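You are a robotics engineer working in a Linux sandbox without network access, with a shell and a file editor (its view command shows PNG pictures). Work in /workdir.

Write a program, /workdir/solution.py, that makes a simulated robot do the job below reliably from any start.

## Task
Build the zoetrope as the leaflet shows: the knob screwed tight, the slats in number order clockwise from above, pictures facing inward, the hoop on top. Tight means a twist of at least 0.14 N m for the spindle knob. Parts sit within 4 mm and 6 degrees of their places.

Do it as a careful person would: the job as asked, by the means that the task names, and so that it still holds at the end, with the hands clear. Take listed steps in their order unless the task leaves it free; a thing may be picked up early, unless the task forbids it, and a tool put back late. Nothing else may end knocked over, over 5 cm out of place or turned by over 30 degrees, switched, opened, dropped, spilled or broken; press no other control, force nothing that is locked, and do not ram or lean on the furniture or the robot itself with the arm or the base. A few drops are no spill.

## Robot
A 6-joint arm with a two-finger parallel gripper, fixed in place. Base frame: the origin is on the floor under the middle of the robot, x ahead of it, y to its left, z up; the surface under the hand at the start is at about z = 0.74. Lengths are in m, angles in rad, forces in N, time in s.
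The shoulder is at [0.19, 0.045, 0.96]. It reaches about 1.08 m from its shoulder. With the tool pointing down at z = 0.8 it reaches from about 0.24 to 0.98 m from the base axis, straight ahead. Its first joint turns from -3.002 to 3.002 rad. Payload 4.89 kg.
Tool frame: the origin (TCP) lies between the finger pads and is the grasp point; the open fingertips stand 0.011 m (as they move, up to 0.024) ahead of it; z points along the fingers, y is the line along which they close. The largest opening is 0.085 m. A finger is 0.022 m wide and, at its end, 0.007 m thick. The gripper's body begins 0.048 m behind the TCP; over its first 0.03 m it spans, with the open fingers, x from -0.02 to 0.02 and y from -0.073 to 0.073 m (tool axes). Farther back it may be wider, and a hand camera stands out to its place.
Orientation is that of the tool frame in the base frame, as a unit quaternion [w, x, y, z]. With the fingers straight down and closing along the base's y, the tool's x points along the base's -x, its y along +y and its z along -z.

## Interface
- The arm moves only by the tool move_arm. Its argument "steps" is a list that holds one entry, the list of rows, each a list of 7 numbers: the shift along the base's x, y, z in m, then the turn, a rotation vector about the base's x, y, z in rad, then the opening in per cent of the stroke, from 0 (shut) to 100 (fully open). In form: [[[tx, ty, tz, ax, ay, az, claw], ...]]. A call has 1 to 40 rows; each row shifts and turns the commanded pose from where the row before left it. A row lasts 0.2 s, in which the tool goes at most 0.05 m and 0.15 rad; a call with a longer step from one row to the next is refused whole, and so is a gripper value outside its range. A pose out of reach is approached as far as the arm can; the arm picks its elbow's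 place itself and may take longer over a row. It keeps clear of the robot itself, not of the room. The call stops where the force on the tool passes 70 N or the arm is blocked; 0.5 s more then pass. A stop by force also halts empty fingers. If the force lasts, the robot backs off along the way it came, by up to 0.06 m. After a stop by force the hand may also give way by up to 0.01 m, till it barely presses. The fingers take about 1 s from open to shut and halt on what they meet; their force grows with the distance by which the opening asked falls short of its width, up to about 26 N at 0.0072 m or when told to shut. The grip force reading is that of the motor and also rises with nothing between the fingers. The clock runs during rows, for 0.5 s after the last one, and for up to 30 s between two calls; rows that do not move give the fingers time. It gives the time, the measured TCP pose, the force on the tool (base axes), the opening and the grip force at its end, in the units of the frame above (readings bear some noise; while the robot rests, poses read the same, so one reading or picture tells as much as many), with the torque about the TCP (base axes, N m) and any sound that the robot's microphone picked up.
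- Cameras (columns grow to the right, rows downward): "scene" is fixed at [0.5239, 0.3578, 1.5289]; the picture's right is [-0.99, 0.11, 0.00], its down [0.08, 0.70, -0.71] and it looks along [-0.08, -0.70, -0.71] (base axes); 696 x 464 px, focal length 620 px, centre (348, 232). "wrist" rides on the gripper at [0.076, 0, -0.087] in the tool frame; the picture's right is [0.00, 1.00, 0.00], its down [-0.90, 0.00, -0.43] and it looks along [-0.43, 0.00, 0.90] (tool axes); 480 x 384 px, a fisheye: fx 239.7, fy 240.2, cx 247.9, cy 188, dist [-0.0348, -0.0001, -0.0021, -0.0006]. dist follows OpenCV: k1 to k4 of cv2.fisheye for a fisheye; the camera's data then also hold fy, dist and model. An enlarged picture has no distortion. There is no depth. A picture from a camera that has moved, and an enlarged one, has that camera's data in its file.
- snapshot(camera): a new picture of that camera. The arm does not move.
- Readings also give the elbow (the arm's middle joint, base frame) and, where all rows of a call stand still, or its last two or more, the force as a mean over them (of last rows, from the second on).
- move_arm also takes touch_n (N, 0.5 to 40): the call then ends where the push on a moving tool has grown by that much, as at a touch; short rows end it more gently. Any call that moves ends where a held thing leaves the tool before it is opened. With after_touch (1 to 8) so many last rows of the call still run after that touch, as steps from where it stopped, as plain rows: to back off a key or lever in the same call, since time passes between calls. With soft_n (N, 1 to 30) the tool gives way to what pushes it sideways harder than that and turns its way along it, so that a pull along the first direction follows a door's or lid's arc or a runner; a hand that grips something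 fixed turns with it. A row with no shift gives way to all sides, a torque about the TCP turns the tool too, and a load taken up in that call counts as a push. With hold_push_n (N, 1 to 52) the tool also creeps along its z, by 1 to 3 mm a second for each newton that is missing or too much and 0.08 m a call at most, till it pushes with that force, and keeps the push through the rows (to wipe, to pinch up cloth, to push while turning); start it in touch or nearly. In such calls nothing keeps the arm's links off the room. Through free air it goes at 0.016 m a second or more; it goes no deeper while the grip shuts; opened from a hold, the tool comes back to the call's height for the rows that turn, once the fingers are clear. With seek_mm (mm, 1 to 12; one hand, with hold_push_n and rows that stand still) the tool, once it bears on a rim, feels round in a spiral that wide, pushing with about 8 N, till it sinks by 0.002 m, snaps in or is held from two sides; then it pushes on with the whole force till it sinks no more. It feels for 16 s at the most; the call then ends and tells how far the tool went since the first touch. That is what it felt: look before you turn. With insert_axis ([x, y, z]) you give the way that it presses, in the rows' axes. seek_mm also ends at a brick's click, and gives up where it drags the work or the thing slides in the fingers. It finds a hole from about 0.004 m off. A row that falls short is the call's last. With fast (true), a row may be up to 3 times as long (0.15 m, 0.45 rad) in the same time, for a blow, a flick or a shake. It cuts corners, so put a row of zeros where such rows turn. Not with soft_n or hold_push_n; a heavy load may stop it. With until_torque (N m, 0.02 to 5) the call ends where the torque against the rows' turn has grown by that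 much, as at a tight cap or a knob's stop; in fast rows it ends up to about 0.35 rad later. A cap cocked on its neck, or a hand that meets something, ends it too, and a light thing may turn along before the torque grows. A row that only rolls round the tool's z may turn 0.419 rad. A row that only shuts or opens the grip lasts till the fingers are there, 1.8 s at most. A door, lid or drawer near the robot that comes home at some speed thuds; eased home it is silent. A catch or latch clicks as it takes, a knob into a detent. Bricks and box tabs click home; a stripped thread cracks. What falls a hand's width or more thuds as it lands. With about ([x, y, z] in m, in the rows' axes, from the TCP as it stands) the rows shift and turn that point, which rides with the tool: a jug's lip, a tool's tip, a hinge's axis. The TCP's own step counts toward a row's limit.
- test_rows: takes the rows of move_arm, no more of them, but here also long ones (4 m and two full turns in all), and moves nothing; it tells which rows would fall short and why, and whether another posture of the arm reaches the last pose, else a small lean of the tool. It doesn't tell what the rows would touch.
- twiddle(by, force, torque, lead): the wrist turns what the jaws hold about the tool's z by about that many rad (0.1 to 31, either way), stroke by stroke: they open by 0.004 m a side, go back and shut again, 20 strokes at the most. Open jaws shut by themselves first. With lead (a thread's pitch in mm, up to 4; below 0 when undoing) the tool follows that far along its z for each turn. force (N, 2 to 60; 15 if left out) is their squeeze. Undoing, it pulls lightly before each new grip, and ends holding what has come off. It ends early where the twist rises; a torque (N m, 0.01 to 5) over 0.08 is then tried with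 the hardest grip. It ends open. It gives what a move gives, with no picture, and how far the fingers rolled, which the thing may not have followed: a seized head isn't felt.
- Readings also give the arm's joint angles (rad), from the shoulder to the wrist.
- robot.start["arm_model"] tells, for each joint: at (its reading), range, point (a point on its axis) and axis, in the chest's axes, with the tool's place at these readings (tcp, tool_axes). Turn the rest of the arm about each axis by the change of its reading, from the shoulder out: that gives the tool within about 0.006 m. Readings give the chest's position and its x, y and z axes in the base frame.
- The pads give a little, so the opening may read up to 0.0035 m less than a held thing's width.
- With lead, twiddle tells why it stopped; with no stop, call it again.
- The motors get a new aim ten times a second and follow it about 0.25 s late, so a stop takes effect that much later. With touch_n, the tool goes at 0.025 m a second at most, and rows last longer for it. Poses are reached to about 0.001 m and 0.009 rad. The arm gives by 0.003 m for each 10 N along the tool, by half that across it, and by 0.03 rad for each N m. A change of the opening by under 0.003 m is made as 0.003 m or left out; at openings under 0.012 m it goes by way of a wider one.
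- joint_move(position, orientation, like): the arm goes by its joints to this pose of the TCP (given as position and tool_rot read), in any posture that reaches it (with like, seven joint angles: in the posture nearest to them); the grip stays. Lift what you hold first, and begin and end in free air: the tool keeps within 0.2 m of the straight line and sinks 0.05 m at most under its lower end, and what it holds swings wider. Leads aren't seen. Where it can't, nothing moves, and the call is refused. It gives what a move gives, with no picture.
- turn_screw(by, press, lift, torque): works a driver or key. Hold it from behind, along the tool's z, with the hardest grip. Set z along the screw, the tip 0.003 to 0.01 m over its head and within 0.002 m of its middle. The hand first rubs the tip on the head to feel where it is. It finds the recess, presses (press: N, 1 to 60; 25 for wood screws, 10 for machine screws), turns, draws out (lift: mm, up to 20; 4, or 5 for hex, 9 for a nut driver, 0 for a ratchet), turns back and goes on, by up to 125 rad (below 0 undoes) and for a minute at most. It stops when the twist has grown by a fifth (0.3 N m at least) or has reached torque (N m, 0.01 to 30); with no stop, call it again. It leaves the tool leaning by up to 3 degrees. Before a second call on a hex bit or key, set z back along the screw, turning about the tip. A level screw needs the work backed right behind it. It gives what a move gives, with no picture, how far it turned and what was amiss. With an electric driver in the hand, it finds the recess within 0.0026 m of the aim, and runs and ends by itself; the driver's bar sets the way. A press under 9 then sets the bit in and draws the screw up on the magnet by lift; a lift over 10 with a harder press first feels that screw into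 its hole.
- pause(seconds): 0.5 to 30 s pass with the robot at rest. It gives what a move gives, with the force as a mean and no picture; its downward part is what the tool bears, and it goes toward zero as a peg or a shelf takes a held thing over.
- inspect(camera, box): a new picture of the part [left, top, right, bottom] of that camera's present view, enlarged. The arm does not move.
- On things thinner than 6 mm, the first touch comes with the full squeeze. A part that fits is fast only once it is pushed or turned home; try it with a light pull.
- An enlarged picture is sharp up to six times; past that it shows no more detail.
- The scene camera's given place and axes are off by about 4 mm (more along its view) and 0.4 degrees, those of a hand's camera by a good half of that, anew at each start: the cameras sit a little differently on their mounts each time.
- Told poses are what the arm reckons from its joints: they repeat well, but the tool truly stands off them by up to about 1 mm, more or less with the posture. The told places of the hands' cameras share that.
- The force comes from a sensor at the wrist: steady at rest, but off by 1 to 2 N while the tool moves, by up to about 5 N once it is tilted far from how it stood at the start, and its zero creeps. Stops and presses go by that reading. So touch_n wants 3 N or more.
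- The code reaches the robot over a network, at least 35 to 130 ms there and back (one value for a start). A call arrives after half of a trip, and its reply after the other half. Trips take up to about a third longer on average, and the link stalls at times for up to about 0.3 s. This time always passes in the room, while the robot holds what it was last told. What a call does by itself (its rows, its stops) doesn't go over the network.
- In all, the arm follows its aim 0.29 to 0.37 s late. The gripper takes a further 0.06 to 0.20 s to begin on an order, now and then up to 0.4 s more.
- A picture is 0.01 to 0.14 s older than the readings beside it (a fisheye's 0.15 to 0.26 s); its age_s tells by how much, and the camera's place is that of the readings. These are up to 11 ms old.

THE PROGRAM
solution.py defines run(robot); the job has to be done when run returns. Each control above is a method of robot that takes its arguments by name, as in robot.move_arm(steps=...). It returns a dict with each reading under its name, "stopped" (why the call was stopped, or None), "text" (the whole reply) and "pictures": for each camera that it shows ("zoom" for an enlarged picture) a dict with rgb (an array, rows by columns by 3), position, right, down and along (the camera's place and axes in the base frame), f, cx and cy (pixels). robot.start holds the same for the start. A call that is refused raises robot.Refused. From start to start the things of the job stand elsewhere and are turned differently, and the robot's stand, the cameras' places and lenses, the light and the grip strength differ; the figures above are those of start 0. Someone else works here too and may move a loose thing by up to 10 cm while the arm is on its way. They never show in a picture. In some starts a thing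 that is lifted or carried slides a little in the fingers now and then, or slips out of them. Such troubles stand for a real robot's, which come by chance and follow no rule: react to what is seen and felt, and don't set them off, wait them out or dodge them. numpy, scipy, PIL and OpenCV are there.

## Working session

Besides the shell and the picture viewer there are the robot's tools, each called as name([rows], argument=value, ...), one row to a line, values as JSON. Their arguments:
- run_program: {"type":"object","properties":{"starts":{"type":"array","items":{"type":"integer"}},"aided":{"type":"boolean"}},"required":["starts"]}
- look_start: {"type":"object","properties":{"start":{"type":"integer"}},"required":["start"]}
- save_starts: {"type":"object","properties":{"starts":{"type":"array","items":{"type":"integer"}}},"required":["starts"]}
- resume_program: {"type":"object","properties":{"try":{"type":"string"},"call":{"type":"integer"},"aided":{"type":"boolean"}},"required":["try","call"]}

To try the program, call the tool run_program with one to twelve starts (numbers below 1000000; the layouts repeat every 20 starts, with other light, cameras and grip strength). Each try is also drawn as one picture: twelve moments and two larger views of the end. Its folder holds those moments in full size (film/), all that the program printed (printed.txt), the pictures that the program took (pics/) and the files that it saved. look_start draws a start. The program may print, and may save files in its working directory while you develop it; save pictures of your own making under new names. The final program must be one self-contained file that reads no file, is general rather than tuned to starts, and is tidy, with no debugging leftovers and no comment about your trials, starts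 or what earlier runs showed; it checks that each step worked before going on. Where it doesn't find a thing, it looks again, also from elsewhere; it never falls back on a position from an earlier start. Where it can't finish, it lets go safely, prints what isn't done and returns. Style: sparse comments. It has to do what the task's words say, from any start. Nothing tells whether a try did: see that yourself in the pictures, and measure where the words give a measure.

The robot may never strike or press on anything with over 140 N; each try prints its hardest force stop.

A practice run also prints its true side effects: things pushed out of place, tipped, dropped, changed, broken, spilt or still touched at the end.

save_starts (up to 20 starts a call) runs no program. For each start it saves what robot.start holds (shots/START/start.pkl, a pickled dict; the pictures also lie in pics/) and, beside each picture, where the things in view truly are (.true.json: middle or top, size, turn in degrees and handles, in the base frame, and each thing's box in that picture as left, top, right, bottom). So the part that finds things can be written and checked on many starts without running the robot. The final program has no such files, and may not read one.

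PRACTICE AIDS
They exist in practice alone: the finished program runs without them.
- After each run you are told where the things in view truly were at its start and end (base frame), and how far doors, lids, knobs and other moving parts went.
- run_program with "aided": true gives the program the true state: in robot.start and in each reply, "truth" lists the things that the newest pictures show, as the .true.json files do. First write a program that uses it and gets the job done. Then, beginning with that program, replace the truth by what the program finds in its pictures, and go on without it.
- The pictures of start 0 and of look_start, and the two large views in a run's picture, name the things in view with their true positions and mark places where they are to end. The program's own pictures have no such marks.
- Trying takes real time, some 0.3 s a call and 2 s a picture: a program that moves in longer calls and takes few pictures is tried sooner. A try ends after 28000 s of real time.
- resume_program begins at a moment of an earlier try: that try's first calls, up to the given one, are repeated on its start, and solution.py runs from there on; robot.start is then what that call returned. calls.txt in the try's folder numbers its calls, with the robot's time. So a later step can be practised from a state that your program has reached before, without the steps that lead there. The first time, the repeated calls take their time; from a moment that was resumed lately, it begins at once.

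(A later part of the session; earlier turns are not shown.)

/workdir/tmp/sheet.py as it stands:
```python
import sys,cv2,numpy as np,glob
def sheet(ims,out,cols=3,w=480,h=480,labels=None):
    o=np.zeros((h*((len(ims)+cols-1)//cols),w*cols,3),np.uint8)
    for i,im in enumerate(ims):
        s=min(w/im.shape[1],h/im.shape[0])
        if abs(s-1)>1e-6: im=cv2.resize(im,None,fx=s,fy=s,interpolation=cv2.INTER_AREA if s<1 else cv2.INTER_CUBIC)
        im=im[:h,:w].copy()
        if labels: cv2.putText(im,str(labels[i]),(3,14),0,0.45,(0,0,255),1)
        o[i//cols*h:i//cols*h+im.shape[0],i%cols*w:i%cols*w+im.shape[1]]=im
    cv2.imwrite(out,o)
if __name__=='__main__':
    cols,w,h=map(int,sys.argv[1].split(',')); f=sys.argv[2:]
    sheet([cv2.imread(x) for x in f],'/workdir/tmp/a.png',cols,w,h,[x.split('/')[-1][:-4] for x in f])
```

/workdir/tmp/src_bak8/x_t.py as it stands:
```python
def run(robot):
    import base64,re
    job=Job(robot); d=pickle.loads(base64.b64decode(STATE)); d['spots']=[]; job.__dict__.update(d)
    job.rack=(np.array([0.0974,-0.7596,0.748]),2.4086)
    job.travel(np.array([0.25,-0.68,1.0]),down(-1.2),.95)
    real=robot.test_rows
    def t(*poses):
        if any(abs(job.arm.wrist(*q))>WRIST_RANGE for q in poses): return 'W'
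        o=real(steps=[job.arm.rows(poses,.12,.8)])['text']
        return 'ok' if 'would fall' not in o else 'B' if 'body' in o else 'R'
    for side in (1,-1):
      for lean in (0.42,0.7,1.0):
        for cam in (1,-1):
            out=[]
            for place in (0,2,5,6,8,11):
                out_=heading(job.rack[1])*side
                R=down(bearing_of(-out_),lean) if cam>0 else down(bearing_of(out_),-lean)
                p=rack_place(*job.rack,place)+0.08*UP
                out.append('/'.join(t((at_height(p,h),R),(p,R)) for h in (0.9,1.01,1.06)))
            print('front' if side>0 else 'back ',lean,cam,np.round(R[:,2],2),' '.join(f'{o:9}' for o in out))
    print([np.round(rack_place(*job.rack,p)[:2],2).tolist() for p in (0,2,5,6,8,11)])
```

```bash
cd /workdir; cat src/core.py; cat src/dev.py; cat build.sh
```

```text
"""Builds the zoetrope: stacks the spindle, tightens the knob, sets the slats, lays the hoop on."""
from collections import namedtuple
from functools import partial
from itertools import product

import cv2
import numpy as np
from scipy.optimize import linear_sum_assignment
from scipy.spatial.transform import Rotation

UP = np.array([0.0, 0.0, 1.0])
TABLE = 0.74
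MAT = TABLE + 0.008

# face and hole: the radii of a ring's upper edges; upper and lower: its edges' heights from its middle;
# depth: how far past its middle the fingertips go; enough: the share of its outline that shows it on the spindle.
Kind = namedtuple("Kind", "name radius height face hole upper lower depth enough")
COLUMN = Kind("wooden column", 0.016, 0.030, 0.0160, 0.0055, 0.0144, -0.0131, 0.0, 0.45)
COLLAR = Kind("brass collar", 0.012, 0.008, 0.01143, 0.0061, 0.0040, -0.0036, 0.003, 0.5)
BEARING = Kind("ball bearing", 0.014, 0.009, 0.01344, 0.0061, 0.0045, -0.0024, 0.0035, 0.6)
KNOB = Kind("knob", 0.014, 0.015, 0.0133, 0.0043, 0.0075, -0.0033, 0.002, 0.4)
BASE_RADIUS, BASE_RIM, SHOULDER, SPINDLE_TIP = 0.070, 0.7457, 0.842, 0.8587
DRUM_RADIUS, DRUM_THICK, HUB_RADIUS, DRUM_FACE = 0.087, 0.016, 0.016, 0.8205
SLOT_CIRCLE, SLOT_LONG, SLOT_WIDE, SLOT_DEEP = 0.074, 0.0346, 0.0043, 0.0118
SLAT = np.array([0.034, 0.004, 0.090])
SLAT_TOP = DRUM_FACE - SLOT_DEEP + SLAT[2]
RACK_TOP, RACK_SLOT = 0.761, (0.0354, 0.005)
RACK_MAT = np.array(list(product(np.linspace(-0.12, 0.12, 7), np.linspace(-0.02, 0.24, 7), [0])))
FLOORS = TABLE, MAT, RACK_TOP, DRUM_FACE
HOOP_OUTER, HOOP_INNER, HOOP_HEIGHT, HOOP_LID = 0.0872, 0.066, 0.014, 0.006

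STROKE = 0.085
WRIST_RANGE, SHOULDER_RANGE = 2.98, 1.8
CAMERA_AT = np.array([0.0758, 0.0, -0.0859])
CAMERA_AXES = np.array([[0, 1, 0], [-0.90236, 0, -0.43098], [-0.43098, 0, 0.90236]]).T
CLEAR_OF_FINGERS = 0.08
FISHEYE = dict(f=240.0, cx=247.9, cy=188.0, dist=[-0.0348, -0.0001, -0.0021, -0.0006])


class Trouble(Exception):
    """A step that could not be done."""


class Blocked(Trouble):
    """A slat that has to wait until the others have left the rack."""


def unit(v):
    v = np.asarray(v, float)
    return v / np.maximum(np.linalg.norm(v, axis=-1, keepdims=True), 1e-12)


def wrap(a):
    return (a + np.pi) % (2 * np.pi) - np.pi


def heading(a):
    return np.stack([np.cos(a), np.sin(a), np.zeros_like(a)], -1)


def bearing_of(v):
    return float(np.arctan2(v[1], v[0]))


def at_height(p, z):
    return np.array([p[0], p[1], z])


def apart(p, q):
    return float(np.hypot(p[0] - q[0], p[1] - q[1]))


def turn(rotvec):
    return Rotation.from_rotvec(rotvec).as_matrix()


def rotvec_of(R):
    return Rotation.from_matrix(R).as_rotvec()


def swing(a, b):
    """The shortest rotation vector that takes the direction a to b."""
    axis = np.cross(a, b)
    return unit(axis) * np.arctan2(np.linalg.norm(axis), np.dot(a, b))


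def down(yaw, lean=0.0):
    """Fingers down, the camera looking along yaw; lean raises the camera's side."""
    R = np.column_stack([-heading(yaw), heading(yaw + np.pi / 2), -UP])
    return turn(R[:, 1] * lean) @ R


def yaw_and_tilt(R):
    tilt = swing(-UP, R[:, 2])
    return bearing_of(-(turn(-tilt) @ R)[:, 0]), tilt


def plumb(R):
    return down(yaw_and_tilt(R)[0])


def fingertip(width):
    """How far the fingertips stand ahead of the TCP at this opening."""
    return np.sqrt(0.05715 ** 2 - (width / 2 - 0.0051) ** 2) - 0.0327


class Arm:
    def __init__(self, robot):
        self.robot = robot
        self.read(robot.start)
        self.aim = self.p, self.R
        self.claw = float(np.clip(100 * self.width / STROKE, 0, 100))

    def read(self, reply):
        self.reply = reply
        self.p = np.array(reply["position"], float)
        self.R = Rotation.from_quat(np.roll(reply["tool_rot"], -1)).as_matrix()
        self.width = reply["gripper_width"]
        self.joints = reply["joint angles"]
        self.force = np.array(reply.get("mean force", reply["contact_force"]), float)

    @staticmethod
    def shoulder(p, R):
        wrist = p - 0.242 * R[:, 2] - [0.06, 0, 0]
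        return bearing_of(wrist) - np.arcsin(min(1.0, 0.1326 / np.hypot(wrist[0], wrist[1])))

    def strain(self, p, R):
        """How near the pose brings the wrist to the end of its range and the arm to the robot's body."""
        return 0.1 * abs(self.wrist(p, R)) + 15 * max(0.0, abs(self.shoulder(p, R)) - SHOULDER_RANGE)

    def link(self, p, R):
        """From the middle of the wrist toward the forearm's end."""
        return unit(np.cross(heading(self.shoulder(p, R) + np.pi / 2), R[:, 2]))

    def wrist(self, p, R):
        """The last joint's angle at this pose."""
        link = self.link(p, R)
        return float(np.arctan2(-link @ R[:, 1], link @ R[:, 0]))

    def rows(self, poses, step, swivel):
        """Rows through the poses, turning the way that the wrist's range allows."""
        (p0, R0), rows = self.aim, []
        roll0 = self.joints[-1] + wrap(self.wrist(p0, R0) - self.joints[-1])
        for p1, R1 in poses:
            (yaw0, tilt0), (yaw1, tilt1) = yaw_and_tilt(R0), yaw_and_tilt(R1)
            roll1 = self.wrist(p1, R1)
            sweep = self.shoulder(p1, R1) - self.shoulder(p0, R0) - (roll1 - roll0)
            sweep += wrap(yaw1 - yaw0 - sweep)
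            bend = np.linalg.norm(tilt1 - tilt0)
            n = int(np.ceil(max(1, np.linalg.norm(p1 - p0) / step, (abs(sweep) + bend) / swivel, bend / 0.15)))
            for s in np.arange(1, n + 1) / n:
                R = turn(tilt0 + s * (tilt1 - tilt0)) @ down(yaw0 + s * sweep)
                rows.append([*((p1 - p0) / n).tolist(), *rotvec_of(R @ R0.T).tolist(), self.claw])
                R0 = R
            p0, roll0 = p1, roll1
            rows += self.still(1) if n > 1 and p1 is not poses[-1][0] else []
        return rows

    def reaches(self, *poses):
        if any(abs(self.wrist(p, R)) > WRIST_RANGE for p, R in poses):
            return False
        rows = self.rows(poses, 0.12, 0.8)
        try:
            return "would fall short" not in self.robot.test_rows(steps=[rows])["text"]
        except self.robot.Refused:
            return False

    def send(self, rows, **options):
        """Runs the rows; False if they were stopped or fell short."""
        for i in range(0, len(rows), 40):
            self.read(self.robot.move_arm(steps=[rows[i:i + 40]], **options))
            p, R = self.aim
            for row in rows[i:i + 40]:
                p, R = p + row[:3], turn(row[3:6]) @ R
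            self.aim = p, R
            if self.reply["stopped"] or "out of reach" in self.reply["text"]:
                self.aim = self.p, self.R
                return False
            if np.linalg.norm(self.p - p) > 0.002 and np.linalg.norm(self.force) < 4:
                note('ASTRAY', np.round((self.p - p) * 1e3, 1), options)  #DEV
                self.aim = self.p, self.R
        return True

    def still(self, n):
        return [[0.0] * 6 + [self.claw]] * n

    def go(self, *poses, step=0.048, rest=False, opening=None):
        """Moves through the poses; with rest, the arm then stands still enough for a picture."""
        if opening is not None:
            self.claw = float(np.clip(100 * opening / STROKE, 0, 100))
        rows = self.rows(poses, step, 0.36)
        fast = any(np.linalg.norm(r[:3]) > 0.0495 or np.linalg.norm(r[3:6]) > 0.148 for r in rows)
        if not self.send(rows + self.still(rest * (4 if fast else 2)), **({"fast": True} if fast else {})):
            return False
        return np.allclose(self.aim[0], poses[-1][0]) or self.send(self.rows(poses[-1:], 0.02, 0.1) + self.still(2 * rest))

    def feel(self, p, R, force, step=0.005):
        """Moves gently toward the pose; False where it meets something on the way."""
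        return self.send(self.rows([(p, R)], step, 0.1), touch_n=force)

    def seek(self, force, width):
        """Presses down and feels round for the way on."""
        self.read(self.robot.move_arm(steps=[self.still(5)], hold_push_n=force, seek_mm=width, insert_axis=[0, 0, -1]))
        self.aim = self.p, self.aim[1]

    def grip(self, opening):
        self.claw = float(np.clip(100 * opening / STROKE, 0, 100))
        self.send(self.still(1))
        return self.width


def camera_axes(picture):
    u, _, vt = np.linalg.svd(np.column_stack([picture[k] for k in ("right", "down", "along")]))
    return u @ vt


class View:
    """An undistorted picture with its camera; fix corrects the camera's place on its mount."""

    def __init__(self, picture, fix=np.zeros(6)):
        self.image = cv2.GaussianBlur(np.asarray(picture["rgb"], np.float32), (0, 0), 0.8)
        self.f = picture["f"]
        self.centre = np.array([picture["cx"], picture["cy"]]) - 0.5
        self.told = np.array(picture["position"], float), camera_axes(picture)
        self.grains = {}
        self.correct(fix)

    def correct(self, fix):
        p, axes = self.told
        self.p, self.axes = p + axes @ fix[:3], axes @ turn(fix[3:])

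    def pixel(self, points):
        q = (points - self.p) @ self.axes
        return self.centre + self.f * q[..., :2] / np.maximum(q[..., 2:], 1e-3)

    def onto(self, point, z):
        """Where the line of sight through the point meets the height z."""
        return self.p + (point - self.p) * (z - self.p[2]) / (point[2] - self.p[2])

    def grain(self, blur):
        """The direction of the edges, as a vector of twice their normal's angle."""
        if blur not in self.grains:
            light = np.log(self.image + 25)
            gx, gy = (cv2.Sobel(light, -1, *d, scale=1 / 8) for d in ((1, 0), (0, 1)))
            xx, yy, xy = (gx * gx).mean(-1), (gy * gy).mean(-1), (gx * gy).mean(-1)
            field = np.dstack([xx - yy, 2 * xy]) / (xx + yy + 0.025 ** 2)[..., None]
            self.grains[blur] = cv2.GaussianBlur(field, (0, 0), blur)
        return self.grains[blur]

    def inside(self, pixels, margin=1):
        size = np.array(self.image.shape[1::-1])
        return np.all((pixels >= margin) & (pixels <= size - 1 - margin), -1)

    def sample(self, pixels, image=None):
        image = self.image if image is None else image
        grid = np.asarray(pixels, np.float32)
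        flat = np.clip(grid.reshape(-1, grid.shape[-2], 2), -1e4, 1e4)
        out = cv2.remap(image, flat, None, cv2.INTER_LINEAR, borderMode=cv2.BORDER_REPLICATE)
        return out.reshape(grid.shape[:-1] + image.shape[2:])

    def plan(self, centre, half, res):
        """The picture laid on a level plane: colours, where they are valid, and the points."""
        g = np.arange(-half, half + res / 2, res)
        points = centre + np.stack([*np.meshgrid(g, g), np.zeros((len(g), len(g)))], -1)
        pixels = self.pixel(points)
        return self.sample(pixels), self.inside(pixels), points


def fisheye_pixels(slopes):
    across = np.maximum(np.linalg.norm(slopes, axis=-1, keepdims=True), 1e-9)
    t = np.arctan(across)
    t = t * (1 + sum(k * t ** (2 * i + 2) for i, k in enumerate(FISHEYE["dist"])))
    return np.array([FISHEYE["cx"], FISHEYE["cy"]]) + FISHEYE["f"] * t * slopes / across


def around(centre, radius):
    return centre + radius * heading(np.arange(8) * np.pi / 4)


def hand_picture(arm, points):
    """An enlarged picture of the hand camera that takes in these points."""
    q = ((points - arm.p) @ arm.R - CAMERA_AT) @ CAMERA_AXES
    slopes = np.clip(q[:, :2] / np.maximum(q[:, 2:], 0.01), [-1.5, -0.95], [1.5, 0.9])
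    middle, half = (slopes.max(0) + slopes.min(0)) / 2, max(np.ptp(slopes, axis=0).max() / 2, 0.17)
    grid = np.stack(np.meshgrid(*[np.linspace(-half, half, 5)] * 2), -1)
    px = fisheye_pixels(middle + grid)
    box = np.clip([px[:, 0, 0].max(), px[0, :, 1].max(), px[:, -1, 0].min(), px[-1, :, 1].min()], 0, [480, 384] * 2)
    picture = arm.robot.inspect(camera="wrist", box=[int(round(b)) for b in box])["pictures"]["zoom"]
    arm.R = camera_axes(picture) @ CAMERA_AXES.T
    note('pic', arm.p.tolist())  #DEV
    return dict(picture, position=arm.p + arm.R @ CAMERA_AT)
import pickle,time
np.set_printoptions(suppress=True,linewidth=200,precision=4)
_LOG=[]; _N=[0,0]; _T0=time.time()
def note(*a):
    _LOG.append(f'[c{_N[0]} p{_N[1]}] '+' '.join(str(x) for x in a)); open('notes.txt','a').write(_LOG[-1]+'\n')
LIMIT=9999; NO_TWIDDLE=False
class _End(Exception): pass
_run=run
def run(robot):
    try: _run(robot)
    except _End: print('limit')
class _Robot:
    def __init__(s,r): s.r=r; s.start=r.start; s.Refused=r.Refused
    def __getattr__(s,k):
        f=getattr(s.r,k)
        def g(**a):
            if _N[0]>=LIMIT: raise _End()
            _N[0]+=1; o=f(**a); _N[1]+=k in('inspect','snapshot')
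            if o.get('stopped') and 'touch_n' not in a and 'seek_mm' not in a and k!='twiddle': note('STOPPED',k,o['stopped'])
            return o
        return g
def dev_steps(job,steps,slats):
    job.robot=job.arm.robot=_Robot(job.robot); out=[]
    if STATE:
        import base64; d=pickle.loads(base64.b64decode(STATE)); d['spots']=[Spot(p,{[x for x in LOOKS if x.name==k][0]:v for k,v in c.items()},e) for p,c,e in d['spots']]; job.__dict__.update(d)
    for i,(n,f) in enumerate(steps):
        def g(f=f,i=i):
            d={k:v for k,v in job.__dict__.items() if k not in('robot','arm')}; d['spots']=[(s.place,{k.name:v for k,v in s.costs.items()},s.examined) for s in d['spots']]
            pickle.dump(d,open(f'state{i}.pkl','wb')); f()
        if i in STEPS: out.append((n,g))
    return out,[s for s in out if s[0].startswith("slat ")]
#!/bin/bash
# ./build.sh final | ./build.sh [steps-expr [state.pkl]]
cd /workdir
if [ "$1" = final ]; then cat src/core.py src/vision.py src/job.py | grep -v '#DEV' > solution.py
else
 cat src/core.py src/vision.py src/job.py src/dev.py $EXTRA > solution.py
 echo "STEPS=${1:-range(99)}" >> solution.py
 if [ -n "$2" ]; then echo "STATE='$(base64 -w0 $2)'" >> solution.py; else echo "STATE=None" >> solution.py; fi
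fi
python3 -m py_compile solution.py && wc -l solution.py
```

```bash
cd /workdir; sed -n 298,560p src/job.py
```

```text
        note('fix', np.round(self.fix, 5), self.base, self.drum, share)  #DEV

    def survey(self, place, view=None):
        """Notes the small things and the tall things round a place."""
        plan = Plan(view or self.overlook(place, 0.26), self.grounds, place, 0.34)
        tall = [p for p in plan.bulky() if apart(p, self.base) > 0.11 and min(apart(p, self.drum), apart(p, self.hoop)) > 0.13]
        on_table = [p for p in tall if (p - self.base) @ self.table_axes()[1] > -0.1]
        self.tall = np.vstack([self.tall[plan.at(plan.valid, self.tall) == 0], *on_table])
        spots = [spot for spot in self.spots if not plan.at(plan.whole, spot.place)]
        for p, costs in plan.spots():
            same = [spot for spot in self.spots if spot.examined and apart(spot.place, p) < 0.012]
            if min(costs.values()) < 16 and apart(p, self.base) > 0.08 and apart(p, self.drum) > 0.09 \
                    and all(apart(p, point) > 0.025 for point in tall):
                spots.append(same[0] if same else Spot(p, costs, False))
        self.spots = spots
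        note('spots', [(np.round(s.place[:2], 3).tolist(), np.minimum(99, np.round(list(s.costs.values()))).astype(int).tolist()) for s in self.spots], len(self.tall))  #DEV

    def survey_stand(self, kind):
        """Notes where this ring may have fallen onto the spindle, the base or the drum floor."""
        places = [self.base] * (kind is not KNOB)
        for middle in [self.base] + [self.drum] * (apart(self.base, self.drum) > 0.01):
            view, shifts = self.overlook(middle, 0.12, 1.0), level_grid(0.096, 0.002)
            shifts = shifts[np.abs(np.linalg.norm(shifts, axis=1) - 0.06) < 0.036]
            centre = at_height(middle, self.floors(middle + [0.05, 0, 0])[0] + kind.height / 2)
            scores = np.max([agreement(view, ring_outline(kind, centre, axis, view.p), shifts, 0.002) for axis in [UP] + tilts(0.25, 4)], 0)
            note('stand', round(scores.max(), 2), shifts[scores.argmax()])  #DEV
            places.append(centre + shifts[scores.argmax()])
        self.spots += [known_spot(place, kind) for place in places]

    def floors(self, place):
        """The heights on which a ring may rest there."""
        if apart(place, self.base) < 0.005:
            return [SHOULDER]
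        if apart(place, self.drum) < DRUM_RADIUS:
            return [self.drum[2]]
        return [BASE_RIM + 0.003, BASE_RIM + 0.008] if apart(place, self.base) < BASE_RADIUS else [TABLE, MAT]

    def examine(self, place):
        """Looks at a small thing from two sides: its kind, middle and axis, and the two views."""
        floors = self.floors(place)
        place = at_height(place, floors[-1] + 0.004)
        p = at_height(place, max(floors[0] + CLOSE_UP - TABLE, (SPINDLE_TIP + 0.045) * (apart(place, self.base) < 0.1)))
        yaws = bearing_of(place) + 0.3 * np.arange(-9, 9)
        costs = np.array([self.crowding(p, down(yaw)) + 0.02 * abs(yaw - bearing_of(place)) for yaw in yaws])
        first = np.argmin(np.convolve(costs, np.ones(5), "valid"))
        self.travel(p, down(yaws[first]), opening=0.045, rest=True)
        views = [self.look(around(place, 0.055))]
        self.move((p, down(yaws[first + 4])), rest=True)
        views.append(self.look(around(place, 0.055)))
        for reach in (0.012, 0.028):
            fits = {kind: find_ring(views, kind, place, reach, floors) for kind in LOOKS}
            kind = max(fits, key=lambda k: fits[k][2])
            if fits[kind][2] > 0.6:
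                break
        centre, axis, share = fits[kind]
        note('examine', np.round([f[2] for f in fits.values()], 2), np.round(centre, 4), np.round(axis, 2))  #DEV
        if axis[2] > np.cos(0.1):
            centre, axis = at_height(centre, min(floors, key=lambda z: abs(z + kind.height / 2 - centre[2])) + kind.height / 2), UP
        return kind if share > (0.4 if floors[0] == TABLE else 0.55) and centre[2] > floors[0] else None, centre, axis, views

    def find(self, kind):
        """Examines the likely spots; where the thing is at none, looks about afresh, and at last at the unlikely ones."""
        near = min(self.spots, key=lambda spot: spot.costs[kind]).place if self.spots else self.drum
        surveys = [partial(self.survey, tile) for tile in [near] + self.tiles(near)]
        surveys.insert(2, partial(self.survey_stand, kind))
        for survey, doubt in [(None, 10)] + [(survey, 12) for survey in surveys] + [(None, np.inf)]:
            if survey:
                survey()
            for spot in sorted((spot for spot in self.spots if spot.costs[kind] < doubt), key=lambda spot: spot.costs[kind])[:6]:
                self.spots = [other for other in self.spots if other is not spot]
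                found, centre, axis, views = self.examine(spot.place)
                if found is kind:
                    return centre, axis, views
                self.spots.append(known_spot(centre if found else spot.place, found))
        self.spots = []
        raise Trouble("it is not to be seen")

    # The spindle

    def choose_grasp(self, kind, centre, axis, views):
        """The pose that takes a ring most nearly along its axis with room for the fingers and the hand."""
        floor = centre[2] - rest_height(kind, axis)
        plans = [Plan(view, self.grounds, at_height(centre, floor + 0.004), 0.05, 0.001) for view in views]
        odd = np.minimum(plans[0].odd, plans[1].odd)
        if axis[2] > 0.99 and floor < MAT - 0.004 and kind is not COLUMN:
            odd = np.maximum(odd, plans[0].mat * plans[1].mat)
        pads = np.array([[x, s * (kind.radius + y), 0] for s in (1, -1) for x in np.arange(-12, 13, 2) * 0.001 for y in np.arange(3, 16, 2) * 0.001])
        ends = [axis, -axis] if axis[2] < 0.3 else [axis]
        if axis[2] > 0.999:
            poses = [(axis, down(yaw, lean)) for yaw in np.arange(36) * np.pi / 18 for lean in (0, 0.45)]
        else:
            poses = [(end, down(bearing_of(axis) + flip, lean)) for end in ends for flip in (0, np.pi) for lean in np.arange(-0.55, 1.0, 0.05)]
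        options = []
        for end, R in poses:
            lean, left = np.arcsin(R[2, 0]), np.arctan2(end @ R[:, 0], -end @ R[:, 2])
            depth = min(kind.depth if abs(left) < 0.3 else 0.005, (centre[2] - floor - 0.001 - 0.011 * abs(np.sin(lean))) / np.cos(lean))
            p = centre - (fingertip(2 * kind.radius) - depth) * R[:, 2]
            cost = 3 * self.crowding(p, R) + 20 * plans[0].at(odd, centre + pads @ R.T).mean() * (kind is not COLUMN or axis[2] < 0.9)
            if -0.7 < left < 1.2:
                options.append((cost + 2 * abs(left) + 0.03 * abs(self.arm.wrist(p, R)), p, R, end))
        for cost, p, R, end in sorted(options, key=lambda o: o[0]):
            if self.can_approach(p, R, CLOSE_UP):
                note('grasp', round(cost, 2), 'yaw', round(yaw_and_tilt(R)[0], 2), 'lean', round(np.arcsin(R[2, 0]), 2), 'crowd', round(self.crowding(p, R), 2))  #DEV
                return p, R, end
        raise Trouble("there is no way to grip it")

    def over_spindle(self, grip, yaw, height):
        """The pose that holds a thing upright on the spindle's line; grip is its lowest middle and its axis in the tool frame."""
        R = down(yaw, np.arctan2(grip[1][0], -grip[1][2]))
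        R = turn(swing(R @ grip[1], UP)) @ R
        return at_height(self.base, height) - R @ grip[0], R

    def carry_over(self, grip, height, seat):
        """Brings what is held over the spindle, turned the way that leaves the hand most room."""
        def cost(yaw):
            p, R = self.over_spindle(grip, yaw, seat)
            return self.crowding(p, R) + 0.2 * abs(self.arm.wrist(p, R)) + 0.1 * abs(self.arm.wrist(p, R) - self.arm.joints[-1])

        for yaw in sorted(np.arange(24) * np.pi / 12, key=cost):
            p, R = self.over_spindle(grip, yaw, height)
            poses = self.route(p, R, p[2])
            if poses and self.arm.reaches(*poses, self.over_spindle(grip, yaw, seat)):
                self.move(*poses, rest=True)
                self.check_held()
                return yaw
        raise Trouble("the arm cannot bring it over the spindle")

    def in_hand(self, point, axis, pose=None):
        p, R = pose or (self.arm.p, self.arm.R)
        return (point - p) @ R, axis @ R

    def in_room(self, grip):
        return self.arm.p + self.arm.R @ grip[0], self.arm.R @ grip[1]

    def thread(self, grip, yaw, seat, slack):
        """Slides what is held down the spindle, as far as the palm lets it."""
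        arm = self.arm
        self.move(self.over_spindle(grip, yaw, SPINDLE_TIP + 0.005))
        self.line_up(grip[0], self.base, within=(0.0007, 0.0007))
        if seat < SHOULDER and arm.feel(arm.aim[0] + (SHOULDER - SPINDLE_TIP) * UP, arm.aim[1], 5):
            self.line_up(grip[0], self.base)
        lean = np.arccos(-grip[1][2])
        room = min(0.075, 0.047 / np.cos(lean)) - grip[0] @ grip[1]
        home = self.lower(*self.over_spindle(grip, yaw, max(seat + 0.0005, SPINDLE_TIP - room)), slack)
        if not home and self.in_room(grip)[0][2] > SHOULDER - 0.01:
            raise Trouble("it does not go onto the spindle")

    def fetch_ring(self, kind, seat):
        """Takes a ring and slides it onto the spindle; the fingers still hold it."""
        centre, axis, views = self.find(kind)
        p, R, axis = self.choose_grasp(kind, centre, axis, views)
        self.spots.append(known_spot(centre, kind))
        gripped = self.take(p, R, 2 * kind.radius + 0.009, 2 * kind.radius, CLOSE_UP)
        foot, axis = self.in_hand(centre - kind.height / 2 * axis, axis, gripped)
        grip = foot * [1, 0, 1], unit(axis * [1, 0, 1])
        yaw = self.carry_over(grip, SPINDLE_TIP + 0.02, seat)
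        foot, axis = self.in_room(grip)
        centre = foot + kind.height / 2 * axis
        view = self.look(around(centre, 0.035), around(at_height(self.base, SPINDLE_TIP), 0.01))
        centre, seen_axis, share = fit_held_ring(view, kind, centre, axis)
        note('in hand', np.round((self.in_hand(centre - kind.height / 2 * seen_axis, axis)[0] - grip[0]) * 1e3, 1), np.round(seen_axis @ self.arm.R - grip[1], 3), round(share, 2))  #DEV
        if share > 0.35:
            grip = self.in_hand(centre - kind.height / 2 * seen_axis, seen_axis)
        self.thread(grip, yaw, seat, 0.003 if kind is KNOB else 0.006)
        self.spots.pop()

    def on_seat(self, kind, seat, slack=0.003):
        """The height of the ring's foot if it is seen on the spindle about there."""
        centre = at_height(self.base, seat + kind.height / 2)
        for side in (0, 1.5, -1.5):
            self.travel(at_height(self.base, SPINDLE_TIP + 0.045), down(bearing_of(self.base) + side), SPINDLE_TIP + 0.045, opening=0.04, rest=True)
            view = self.look(around(centre, 0.035))
            guesses = centre + np.outer(np.arange(0.003 - slack, slack - 0.002, 0.004), UP)
            seen, _, share = max((fit_upright_ring(view, kind, guess) for guess in guesses), key=lambda f: f[2])
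            note('seat', np.round((seen - centre) * 1e3, 1), round(share, 2))  #DEV
            if share > kind.enough and abs(seen[2] - centre[2]) < slack:
                self.base = at_height(seen, BASE_RIM)
                return seen[2] - kind.height / 2

    def stack_ring(self, kind, seat):
        if self.unsure and self.on_seat(kind, seat):
            return
        self.follow_base()
        self.fetch_ring(kind, seat)
        self.release(SPINDLE_TIP + 0.045 - self.arm.p[2])
        if not self.on_seat(kind, seat):
            raise Trouble("it is not seen on its seat")

    def drum_on_spindle(self):
        """The drum floor's middle, axis and a slot's direction if it is on its seat or caught on the spindle's shoulder."""
        self.travel(at_height(self.base, 0.96), down(bearing_of(self.base)), rest=True)
        view = self.look(around(at_height(self.base, DRUM_FACE), 0.11))
        for height in (DRUM_FACE, SHOULDER + DRUM_THICK):
            *pose, share = find_drum(view, at_height(self.base, height), 0.006)
            note('drum on', np.round((pose[0] - at_height(self.base, height)) * 1e3, 1), np.round(pose[1], 3), round(share, 2))  #DEV
            if share > 0.5:
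                return pose

    def fetch_drum(self, centre, axis):
        R = turn(swing(UP, axis)) @ down(bearing_of(centre))
        gripped = self.take(centre + (0.0015 + fingertip(2 * HUB_RADIUS)) * axis, R, 2 * HUB_RADIUS + 0.012, 2 * HUB_RADIUS, CLOSE_UP)
        foot, axis = self.in_hand(centre - DRUM_THICK * axis, axis, gripped)
        grip, seat = (foot * [1, 0, 1], axis), DRUM_FACE - DRUM_THICK
        yaw = self.carry_over(grip, SPINDLE_TIP + 0.02, seat)
        foot, axis = self.in_room(grip)
        view = self.look(around(foot + DRUM_THICK * axis, 0.09))
        centre, axis, _, share = fit_held_drum(view, foot + DRUM_THICK * axis, axis, self.arm.R[:, 1], self.fingers())
        note('in hand', np.round((self.in_hand(centre - DRUM_THICK * axis, axis)[0] - grip[0]) * 1e3, 1), np.round(axis @ self.arm.R - grip[1], 3), round(share, 2))  #DEV
        if share > 0.75:
            grip = self.in_hand(centre - DRUM_THICK * axis, axis)
        self.thread(grip, yaw, seat, 0.005)
        self.release(0.05)

    def stack_drum(self):
        found = self.unsure and self.drum_on_spindle()
        if not found:
            self.follow_base()
        if not found or found[0][2] > DRUM_FACE + 0.003:
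            self.fetch_drum(*(found or self.sight_drum())[:2])
            found = self.drum_on_spindle()
        if not found or found[0][2] > DRUM_FACE + 0.003:
            raise Trouble("it is not seen on its seat")
        self.drum, self.base, self.yaw = at_height(found[0], DRUM_FACE), at_height(found[0], BASE_RIM), found[2]

    def fingers(self):
        """A box round each finger."""
        arm = self.arm
        return [(arm.p + arm.R @ [0, s * (arm.width / 2 + 0.012), -0.025], arm.R, np.array([0.013, 0.0135, 0.05])) for s in (1, -1)]

    def set_knob(self):
        """Sees to it that the knob is on the thread; gives the height of its foot."""
        height = self.unsure and self.on_seat(KNOB, (KNOB_START + KNOB_TIGHT) / 2, 0.007)
        if not height:
            self.fetch_ring(KNOB, KNOB_START)
            self.release(0.004)
        return height or KNOB_START

    def tighten_knob(self):
        arm, tips = self.arm, KNOB.height / 2 - KNOB.depth + fingertip(2 * KNOB.radius)
        height, R = self.set_knob(), down(bearing_of(self.base))
        if NO_TWIDDLE: return self.move((at_height(arm.p, SPINDLE_TIP + 0.045), arm.R), step=0.02)  #DEV
        self.move((at_height(self.base, arm.p[2]), R), (at_height(self.base, height + tips), R), step=0.02)
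        self.line_up(np.zeros(3), self.base)
        for _ in range(6):
            arm.read(self.robot.twiddle(by=25, force=15, torque=TWIST, lead=1.25))
            arm.aim, arm.claw = (arm.p, arm.R), 100 * arm.width / STROKE
            note('twiddle', arm.reply['fingers rolled'], arm.reply['stopped'], np.round(arm.p - at_height(self.base, tips), 4), arm.width)  #DEV
            if "torque asked for" in (arm.reply["stopped"] or ""):
                break
        else:
            raise Trouble("the knob does not come tight")
        arm.grip(2 * KNOB.radius + 0.012)
        self.move((at_height(arm.p, SPINDLE_TIP + 0.045), arm.R), step=0.02)
        if not self.on_seat(KNOB, KNOB_TIGHT):
            raise Trouble("it is not seen screwed down")

    # The slats

    def face_rack(self, centre, facing):
        """A picture of the slats from their picture side."""
        for back in (0.09, 0.14, 0.2):
            poses = self.route(at_height(centre + back * heading(facing), 1.03), down(facing + np.pi, -2.5 * (back - 0.09)), 0.98)
            if poses:
```

```bash
cd /workdir; sed -n 560,778p src/job.py; cat src/x_drop3.py src/x_t.py
```

```text
            if poses:
                self.move(*poses, step=0.08, rest=True, opening=STROKE)
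                return self.look(around(at_height(centre, 0.793), 0.17))
        raise Trouble("the arm cannot face the rack")

    def locate_rack(self, places):
        """Finds the rack by the slats in these places; gives a picture of them, or None."""
        near = self.rack[0] if self.rack else self.hoop + 0.1 * unit(self.hoop * [1, 1, 0])
        for tile in [near] + self.tiles(near)[:5]:
            tile = at_height(tile, 0.79)
            score, centre, facing = rough_rack(Plan(self.overlook(tile, 0.36), self.grounds, tile, 0.4))
            note('rough rack', round(score, 2), centre, round(facing, 2))  #DEV
            if score > 0.25:
                view = self.face_rack(centre, facing)
                centre, facing, slats = fit_rack(view, *search_rack(view, centre, facing, places), places)
                if np.median([share for *_, share in slats.values()]) > 0.6:
                    self.rack = centre, facing
                    self.tall = self.tall[np.any(np.abs((self.tall - centre) @ slat_axes(facing))[:, :2] > [0.25, 0.13], 1)]
                    return view

    def read_rack(self):
        """Reads which number stands in which place, and makes the slot nearest to the rack the first."""
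        view = self.locate_rack(range(12))
        if not view:
            raise Trouble("the rack is not to be seen")
        scores = np.array([number_scores(view, foot, axes) for foot, axes, _ in fit_rack(view, *self.rack, range(12))[2].values()])
        places, numbers = linear_sum_assignment(-scores)
        note('rack', self.rack, numbers + 1, np.round(scores[places, numbers].min(), 2))  #DEV
        if np.median(scores[places, numbers]) < 0.55:
            raise Trouble("the numbers cannot be read")
        self.places = dict(zip(numbers, places))
        self.yaw = self.station() + wrap(12 * (self.yaw - self.station())) / 12

    def free_places(self):
        return [place for place in range(12) if place not in self.places.values()]

    def station(self):
        """The side of the drum at which the slats go in."""
        return bearing_of(self.rack[0] + 0.08 * heading(self.rack[1]) - self.drum)

    def in_rack(self, k, view):
        """The foot and the axes of slat k, checked by its number; None if it is not in its place."""
        *rack, slats = fit_rack(view, *self.rack, list(self.places.values()))
        foot, axes, share = slats[self.places[k]]
        scores = number_scores(view, foot, axes)
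        note('slat', k + 1, np.round(foot, 4), round(share, 2), round(scores[k], 2), np.round((rack[0] - self.rack[0])[:2] * 1e3, 1))  #DEV
        if share > 0.55 and scores[k] > max(0.5, scores.max() - 0.1):
            self.rack = tuple(rack)
            return foot, slat_axes(rack[1])

    def sight_slat(self, k):
        found = k in self.places and self.in_rack(k, self.face_rack(*self.rack))
        if not found and k in self.places and k not in self.strays:
            view = self.locate_rack(list(self.places.values()))
            found = view and self.in_rack(k, view)
        return found or self.stand_up(k)

    def examine_slat(self, k, near):
        """Looks at near(height) from two sides; the foot and the axes of slat k if it is there."""
        place = near(0.77)
        yaws = bearing_of(self.drum - place) + np.array([0.8, -0.8, 0, 1.6, -1.6, 3])
        foot, axes, sure = find_slat(self.stereo(place, 0.075, OVER_SPINDLE, yaws, 0.04), k, near, 0.018)
        note('loose', np.round(foot + SLAT[2] / 2 * axes[:, 2], 4), np.round(axes[2], 3), round(sure, 2))  #DEV
        if sure < 0.35:
            return None
        centre = self.strays[k] = foot + SLAT[2] / 2 * axes[:, 2]
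        self.places.pop(k, None)
        i = np.argmax(np.abs(axes[2]))
        if abs(axes[2, i]) > np.cos(0.045):
            axes = turn(swing(axes[:, i] * axes[2, i], UP)) @ axes
        lowest = centre[2] - depth_of(axes)
        lifts = [floor - lowest for floor in FLOORS if abs(floor - lowest) < 0.003]
        return centre + sum(lifts) * UP - SLAT[2] / 2 * axes[:, 2], axes

    def seek_slat(self, k):
        """Looks for a slat where it was last, then round about."""
        last = self.strays.get(k, self.rack[0])
        found = self.examine_slat(k, partial(at_height, last))
        for tile in [last] + sorted([*around(self.drum, 0.2)[::2], self.rack[0], self.hoop], key=lambda p: apart(p, last)):
            if found:
                break
            view = self.overlook(at_height(tile, MAT), 0.22)
            for spot in slat_spots(view, tile, 0.22)[:8]:
                if not found and find_slat([view], k, partial(view.onto, spot), 0.012)[2] > 0.45:
                    found = self.examine_slat(k, partial(view.onto, spot))
        if not found:
            raise Trouble("it is not to be seen")
        return found

    def best_pose(self, options, height):
        """Of (cost, position, axes, ...), the cheapest that the arm reaches, room and strain counted in; less its cost."""
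        costs = [cost + 3 * self.crowding(p, R) + self.arm.strain(p, R) for cost, p, R, *_ in options]
        for i in np.argsort(costs)[:40]:
            p, R = options[i][1:3]
            if self.can_approach(p, R, height):
                note('pose', round(costs[i], 2), 'lean', round(np.arcsin(R[2, 0]), 2), 'crowd', round(self.crowding(p, R), 2), np.round(p, 3))  #DEV
                return options[i][1:]
        raise Trouble("the arm finds no pose for it")

    def parkings(self, grip):
        """Poses that stand the held slat in a free place of the rack; cheap ones are roomy and easy to reach."""
        options = []
        for place, back in product(self.free_places(), (0, np.pi)):
            R = slat_axes(self.rack[1] + back) @ grip[1].T
            p = rack_place(*self.rack, place) - R @ grip[0]
            from_outside, crowding = R[:, 2] @ heading(self.rack[1] + np.pi * (place // 6)) < 0.1, self.crowding(p, R)
            if -R[2, 2] > np.cos(MOST_LEAN) and crowding < (1.2 if from_outside else 0.3) and abs(self.arm.wrist(p, R)) < WRIST_RANGE:
                options.append((crowding + 5 * abs(apart(p - 0.242 * R[:, 2], [0, 0]) - 0.68), p, R))
        return sorted(options, key=lambda option: option[0])

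    def can_park(self, grip):
        by_edges_near_top = abs(grip[1][1, 0]) > 0.9 and grip[0] @ grip[1][:, 2] < -0.04
        return by_edges_near_top and any(self.can_approach(p, R, OVER_SLATS) for _, p, R in self.parkings(grip)[:4])

    def fallen_grasps(self, foot, axes, i):
        """Poses with room that take a fallen slat along its axis i; cheap ones let the hand park it."""
        under = -np.sign(axes[2, 1 - i]) * axes[:, 1 - i]
        for flip, slant in product((0, np.pi), np.arange(-23, 24) / 10):
            R = axes @ down(flip + (1 - i) * np.pi / 2, slant)
            corner = fingertip(SLAT[i]) * R[:, 2] + 0.011 * np.sign(under @ R[:, 0]) * R[:, 0]
            for along in 0.015 * np.arange(5, 0, -1):
                p = foot + along * axes[:, 2] + (SLAT[1 - i] / 2 + 0.0005) * under - corner
                ahead = (foot + SLAT[2] / 2 * axes[:, 2] - p) @ R[:, 2]
                if min(under @ R[:, 2] + 0.1, ahead, -R[2, 2] - np.cos(MOST_LEAN)) > 0 and self.crowding(p, R) < 0.3:
                    parks = self.can_park(((foot - p) @ R, R.T @ axes))
                    yield 0.5 * (R[2, 2] - along / 0.075) + 0.3 * abs(slant) * parks + 3 * (not parks), p, R
                    break

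    def face_place(self, place, grip):
        """Holds the slat over a free place and sights both in one picture: the grip anew, and the slat's due foot and axes."""
        arm, top = self.arm, at_height(rack_place(*self.rack, place), RACK_TOP)
        back = np.pi * (arm.R @ grip[1][:, 1] @ heading(self.rack[1]) < 0)
        for beyond in (0.004, 0.008, 0.002, 0.006):
            R = slat_axes(self.rack[1] + back) @ grip[1].T
            self.move((top + 0.02 * UP + beyond * unit(R[:, 2] * [1, 1, 0]) - R @ grip[0], R), step=0.02, rest=True)
            self.check_held()
            view = self.look(around(top, 0.06), around(top + 0.09 * UP, 0.02))
            foot, axes, share = fit_gripped_slat(view, arm.p, arm.R, grip)
            boxes = [slat_box(rack_place(*self.rack, i), slat_axes(self.rack[1])) for i in self.places.values()]
            centre, facing, found = fit_free_places(view, *self.rack, self.free_places(), boxes + [slat_box(foot, axes), *self.fingers()])
            note('place', place, np.round((centre - at_height(self.rack[0], RACK_TOP)) * 1e3, 1), round(facing - self.rack[1], 3), round(found, 2))  #DEV
            if share > 0.5:
                grip = (foot - arm.p) @ arm.R, arm.R.T @ axes
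                if found > 0.45 and axes[2, 2] > np.cos(0.06):
                    self.rack = at_height(centre, MAT), facing
                    return grip, rack_place(centre, facing, place) - SLOT_DEEP * UP, slat_axes(facing + back)
        raise Trouble("its place in the rack is not clear")

    def park(self, k, grip):
        """Stands the held slat in the rack; gives its foot and axes."""
        p, R = self.best_pose(self.parkings(grip), OVER_SLATS)
        place = min(range(12), key=lambda i: apart(rack_place(*self.rack, i), p + R @ grip[0]))
        self.travel(p + 0.035 * UP, R, OVER_SLATS)
        foot, axes = self.insert(grip, partial(self.face_place, place))
        self.release(0.06)
        self.strays[k] = foot
        return at_height(foot, MAT), axes

    def lay_down(self, grip, place):
        """Lays the held slat there, its foot away from the robot; held by its faces, it is left to tip flat."""
        options, slant = [], 0.9 * grip[1][1, 1]
        for facing, lean in product(np.arange(24) * np.pi / 12, (np.pi / 2, -np.pi / 2)):
            for axes in (slat_axes(facing, lean) @ turn(s * slant * UP) for s in (1, -1)):
                R, centre = axes @ grip[1].T, place + (depth_of(axes) + 0.001) * UP
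                if -R[2, 2] > np.cos(MOST_LEAN):
                    options.append((axes[:, 2] @ unit(place * [1, 1, 0]), centre - SLAT[2] / 2 * axes[:, 2] - R @ grip[0], R))
        p, R = self.best_pose(options, OVER_SLATS)
        self.travel(p + 0.012 * UP, R, OVER_SLATS)
        self.check_held()
        self.arm.feel(p, R, 4, 0.003)
        self.release(0.05)

    def room(self, points, floor):
        """How far these points are from whatever stops a slat that slides on this floor, and from the table's edge."""
        things = self.things()[:, :3]
        if floor < MAT - 0.003:
            things = np.vstack([things, [at_height(p, 0.028) for p in self.rack[0] + RACK_MAT @ slat_axes(self.rack[1]).T]])
        room = (np.linalg.norm(points[..., None, :2] - things[:, :2], axis=-1) - things[:, 2]).min(-1)
        room = np.minimum(room, 0.29 - (points - self.rack[0]) @ heading(self.rack[1]))
        return np.minimum(np.minimum(room, 3 * room), 0.08)

    def drags(self, foot, axes):
        """Poses that press the shut fingers' lowest edge on a slat, with the way to draw it; a little chance makes tries differ."""
        ways, floor = 0.06 * heading(np.arange(24) * np.pi / 12), slat_box(foot, axes)[0][2] - depth_of(axes)
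        for across, along in product((-0.008, 0.008), (0.015, 0.045, 0.075)):
            spot = foot + axes @ [across, 0, along] + SLAT[1] / 2 * UP
            room = np.mean([self.room(spot + share * ways, floor) for share in (0.6, 1, 1.3)], 0)
            best = np.argsort(-room)[:5]
            for yaw, back in product(np.arange(8) * np.pi / 4, [UP] + tilts(0.3, 8) + tilts(0.6, 12)):
                R = turn(swing(UP, back)) @ down(yaw)
                p = spot - R @ [*np.clip(-10 * R[2, :2], -1, 1) * [0.011, 0.007], fingertip(0)]
                clashes = (self.depths(p + np.vstack([[0, 0, 0], ways[best]])[:, None] + SHUT_HAND @ R.T) ** 2).sum(-1)
                cost, i, clash = min((5 * clash - 30 * room[i] + self.arm.strain(p + ways[i], R), i, clash)
                                     for i, clash in zip(best, clashes[0] + clashes[1:]))
                yield cost - back[2] + self.dice.uniform(0, 0.3), p, R, ways[i], clash

    def drag_out(self, foot, axes):
        """Draws a slat into the open; gives about where it then is."""
        arm = self.arm
        p, R, way, clash = self.best_pose(sorted(self.drags(foot, axes), key=lambda drag: drag[0])[:100], OVER_SPINDLE)
        if self.places and clash > 0.4 and apart(p, self.drum) > 0.075:
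            raise Blocked("the other slats hem it in")
        self.travel(p - 0.035 * R[:, 2], R, opening=0)
        arm.feel(p - 0.008 * UP, R, 4, 0.003)
        note('drag', np.round((arm.p - p) * 1e3, 1), np.round(arm.force, 1), np.round(way, 3), round(clash, 2))  #DEV
        arm.send(arm.still(3) + arm.rows([(arm.aim[0] + way, R)], 0.005, 0.1), hold_push_n=5, insert_axis=[0, 0, -1])
        note('dragged', np.round((arm.p - p) * 1e3, 1), np.round(arm.force, 1))  #DEV
        self.move((arm.p + 0.03 * UP, R), step=0.01)
        return slat_box(foot, axes)[0] + 0.7 * way

    def stand_up(self, k):
        """Finds a slat that is not in the rack and gets it to stand; gives its foot and axes."""
        others = [place for j, place in self.strays.items() if j != k and j not in self.standing]
        spare = max([self.spare, *around(self.spare, 0.09)], key=lambda p: min([0.085] + [apart(p, place) for place in others]))
        barred = False
        for _ in range(5):
            foot, axes = self.seek_slat(k)
            if axes[2, 2] > 0.95:
                return foot, axes
NO_TWIDDLE=True
DROPS={0:1.0,1:.85,3:.75,4:1.2}
_bring=Job.bring_slat
def bring_slat(self,grip,angle):
    k=round(wrap(self.yaw-angle)/(np.pi/6))%12; arm=self.arm
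    if k not in DROPS: return _bring(self,grip,angle)
    s=DROPS.pop(k)
    if s>1:
        _bring(self,grip,angle); self.move(self.slat_pose(grip,angle,0.018,0.02)); arm.grip(0.02)
    else:
        def cut(*poses,**o):
            rows=arm.rows(poses,0.048,0.36); d=np.cumsum([np.hypot(r[0],r[1]) for r in rows]); n=int(np.searchsorted(d,s*d[-1]-1e-9))
            for r in rows[max(n-1,0):]: r[6]=24.
            arm.claw=24.; arm.send(rows[:n+2],fast=True); return True
        arm.go=cut; _bring(self,grip,angle); del arm.go
    arm.grip(0); raise Trouble('dropped on purpose')
Job.bring_slat=bring_slat
LIMIT=1500
def run(robot):
    import re
    arm=Arm(robot)
    for b in (-0.2,-0.6,-1.0,-1.2,-1.4,-1.6,-1.8):
        out=[]
        for z in (0.7,0.77,0.85,0.95,1.05,1.15):
            R=down(b); far=at_height(0.68*heading(b),z)
            rows=arm.rows([(at_height(0.68*heading(-1.0),1.0),down(-1.0)),(at_height(0.68*heading((b-1)/2),1.0),down((b-1)/2)),(far,R)],.25,.8); n=len(rows)
            rows+=[[*(-0.015*heading(b)).tolist(),0,0,0,100.]]*28
            t=robot.test_rows(steps=[rows])['text']; m=re.search(r'\(row (\d+)',t)
            out.append(f"{0.68-0.015*(int(m.group(1))-n):.2f}{'B' if 'body' in t else 'R'}" if m else 'ok')
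        print(b,out)
```

```bash
cd /workdir; ls; ls runs 2>/dev/null | tail -8; cat tmp/n.sh; cat tmp/t1.py; cat tmp/lib.py; sed -n 284,298p src/job.py
```

```text
__pycache__
build.sh
pics
runs
shots
solution.py
src
start0
tmp
039_start109
039_start110
039_start112
040_start109
041_start109
042_start129
043_start129
044_start129
#!/bin/bash
# condensed notes of a run
for d in /workdir/runs/$1*; do echo "=== $(basename $d)"; grep -v '] pic' $d/notes.txt | grep -v "${2:-spots\|\] slot \|\] drum \[\|\] lean\|\] held\|\] slat \|grasp\|\] grip\|== slat\|\] stands\|\] fix\|tip - rim\|in hand\|\] lower\|rack\|\] seek}" | sed 's/  */ /g; s/^\[c\([0-9]*\) p\([0-9]*\)\]/\1,\2/' | cut -c1-100; done
from lib import *
class R_:
    start=dict(position=[0.44,-0.2,0.95],tool_rot=[0,0,1,0],gripper_width=.045,contact_force=[0,0,0]); start['joint angles']=[0]*7
    class Refused(Exception): pass
ims=[]
for st in (10,20):
    d=state('039_start109',st)
    job=Job(R_())
    d['spots']=[]; job.__dict__.update(d); job.rack=(np.array([0.0974,-0.7596,0.748]),2.4086)
    job.can_approach=lambda *a: True
    centre=np.array([0.2515,-0.569,0.742]); z=heading(np.radians(73-90+180))
    axes=np.column_stack([np.cross(-UP,z),-UP,z]); foot=centre-0.045*z
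    for _ in range(2):
        t=time.time(); p,R,way,cl=job.best_pose(sorted(job.drags(foot,axes),key=lambda d:d[0])[:100],.95); print(np.round(R[:,2],2),np.round(R[:,0],2),way,cl,time.time()-t)
    im=np.full((500,600,3),255,np.uint8)
    def P(q): return int((q[0]+.05)*1000),int((-.35-q[1])*1000)
    for x,y,r,t in job.things(): cv2.circle(im,P((x,y)),int(r*1000),(0,0,255) if t>1 else (255,0,0) if t>.8 else (0,160,0),1)
    for h in p+SHUT_HAND@R.T: cv2.circle(im,P(h),2,(0,0,0) if h[2]<.84 else (150,150,150),-1)
    cv2.line(im,P(foot),P(foot+.09*z),(0,0,0),2); cv2.line(im,P(p),P(p+way),(255,0,255),2); ims.append(im)
cv2.imwrite('a.png',np.hstack(ims))
import sys,pickle,glob,time,json
sys.path.insert(0,'/workdir/tmp')
from sheet import sheet
import os
note=print
for f in ('core','vision','job'):
    if os.path.exists(f'/workdir/src/{f}.py'): exec(compile(open(f'/workdir/src/{f}.py').read(),f'/workdir/src/{f}.py','exec'))
np.set_printoptions(suppress=True,linewidth=170,precision=4)
def logs(pat='011'):
    for f in sorted(glob.glob(f'/workdir/runs/{pat}_start*/log.pkl')):
        yield int(f.split('start')[1].split('/')[0]),pickle.load(open(f,'rb'))
def draw(v,*outs,crop=None,scale=1):
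    im=np.clip(v.image[...,::-1],0,255).astype(np.uint8).copy()
    if scale!=1: im=cv2.resize(im,None,fx=scale,fy=scale,interpolation=cv2.INTER_CUBIC)
    for o,col in zip(outs,[(0,0,255),(255,0,0),(0,255,0),(255,0,255)]*9):
        for p in (v.pixel(o[0][o[2]])+.5)*scale-.5: cv2.circle(im,tuple(int(round(q*16)) for q in np.clip(p,-999,9999)),20,col,-1,shift=4)
    if crop is not None:
        c=((v.pixel(crop[0]))*scale).astype(int); h=int(crop[1]*scale); im=cv2.copyMakeBorder(im,h,h,h,h,0)[max(c[1],0):c[1]+2*h,max(c[0],0):c[0]+2*h]
    return im
import PIL.Image
def pics(run):
    return sorted(glob.glob(f'/workdir/runs/{run}/pics/*.png'))
def pic(run,n):
    f=[f for f in pics(run) if not os.path.basename(f).startswith('000')][n-1]; j=json.load(open(f[:-4]+'.json')); j['rgb']=np.array(PIL.Image.open(f).convert('RGB')); return j
def state(run,i): return pickle.load(open(f'/workdir/runs/{run}/state{i}.pkl','rb'))
import re
def shot(run,n):
    """picture n as the program saw it, with tcp p and R"""
    j=pic(run,n); txt=open(f'/workdir/runs/{run}/notes.txt').read(); m=re.search(rf' p{n}\] pic (\[.*?\])',txt)
    if m: j['p']=np.array(eval(m.group(1))); j['R']=camera_axes(j)@CAMERA_AXES.T; j['position']=j['p']+j['R']@CAMERA_AT
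    return j
        if share < 0.7:
            raise Trouble("the views of the drum floor do not agree")
        self.fix = fix
        rim, view = self.sight_base()
        if view is None:
            raise Trouble("the base is not to be seen")
        self.fix[:3] += CAMERA_AXES.T @ [0, 0, rim[2] - BASE_RIM]
        self.drum = centre + (BASE_RIM - rim[2]) * UP
        self.spare = at_height(centre, MAT)
        view.correct(self.fix)
        tip = at_height(rim, SPINDLE_TIP)
        tip += search([view], lambda _: circle(tip, 0.003, n=24), 0.001, 0.00025)[1]
        self.base = at_height((rim + tip) / 2, BASE_RIM)
        note('tip - rim', np.round((tip - rim)[:2] * 1e3, 2))  #DEV
        note('fix', np.round(self.fix, 5), self.base, self.drum, share)  #DEV
```

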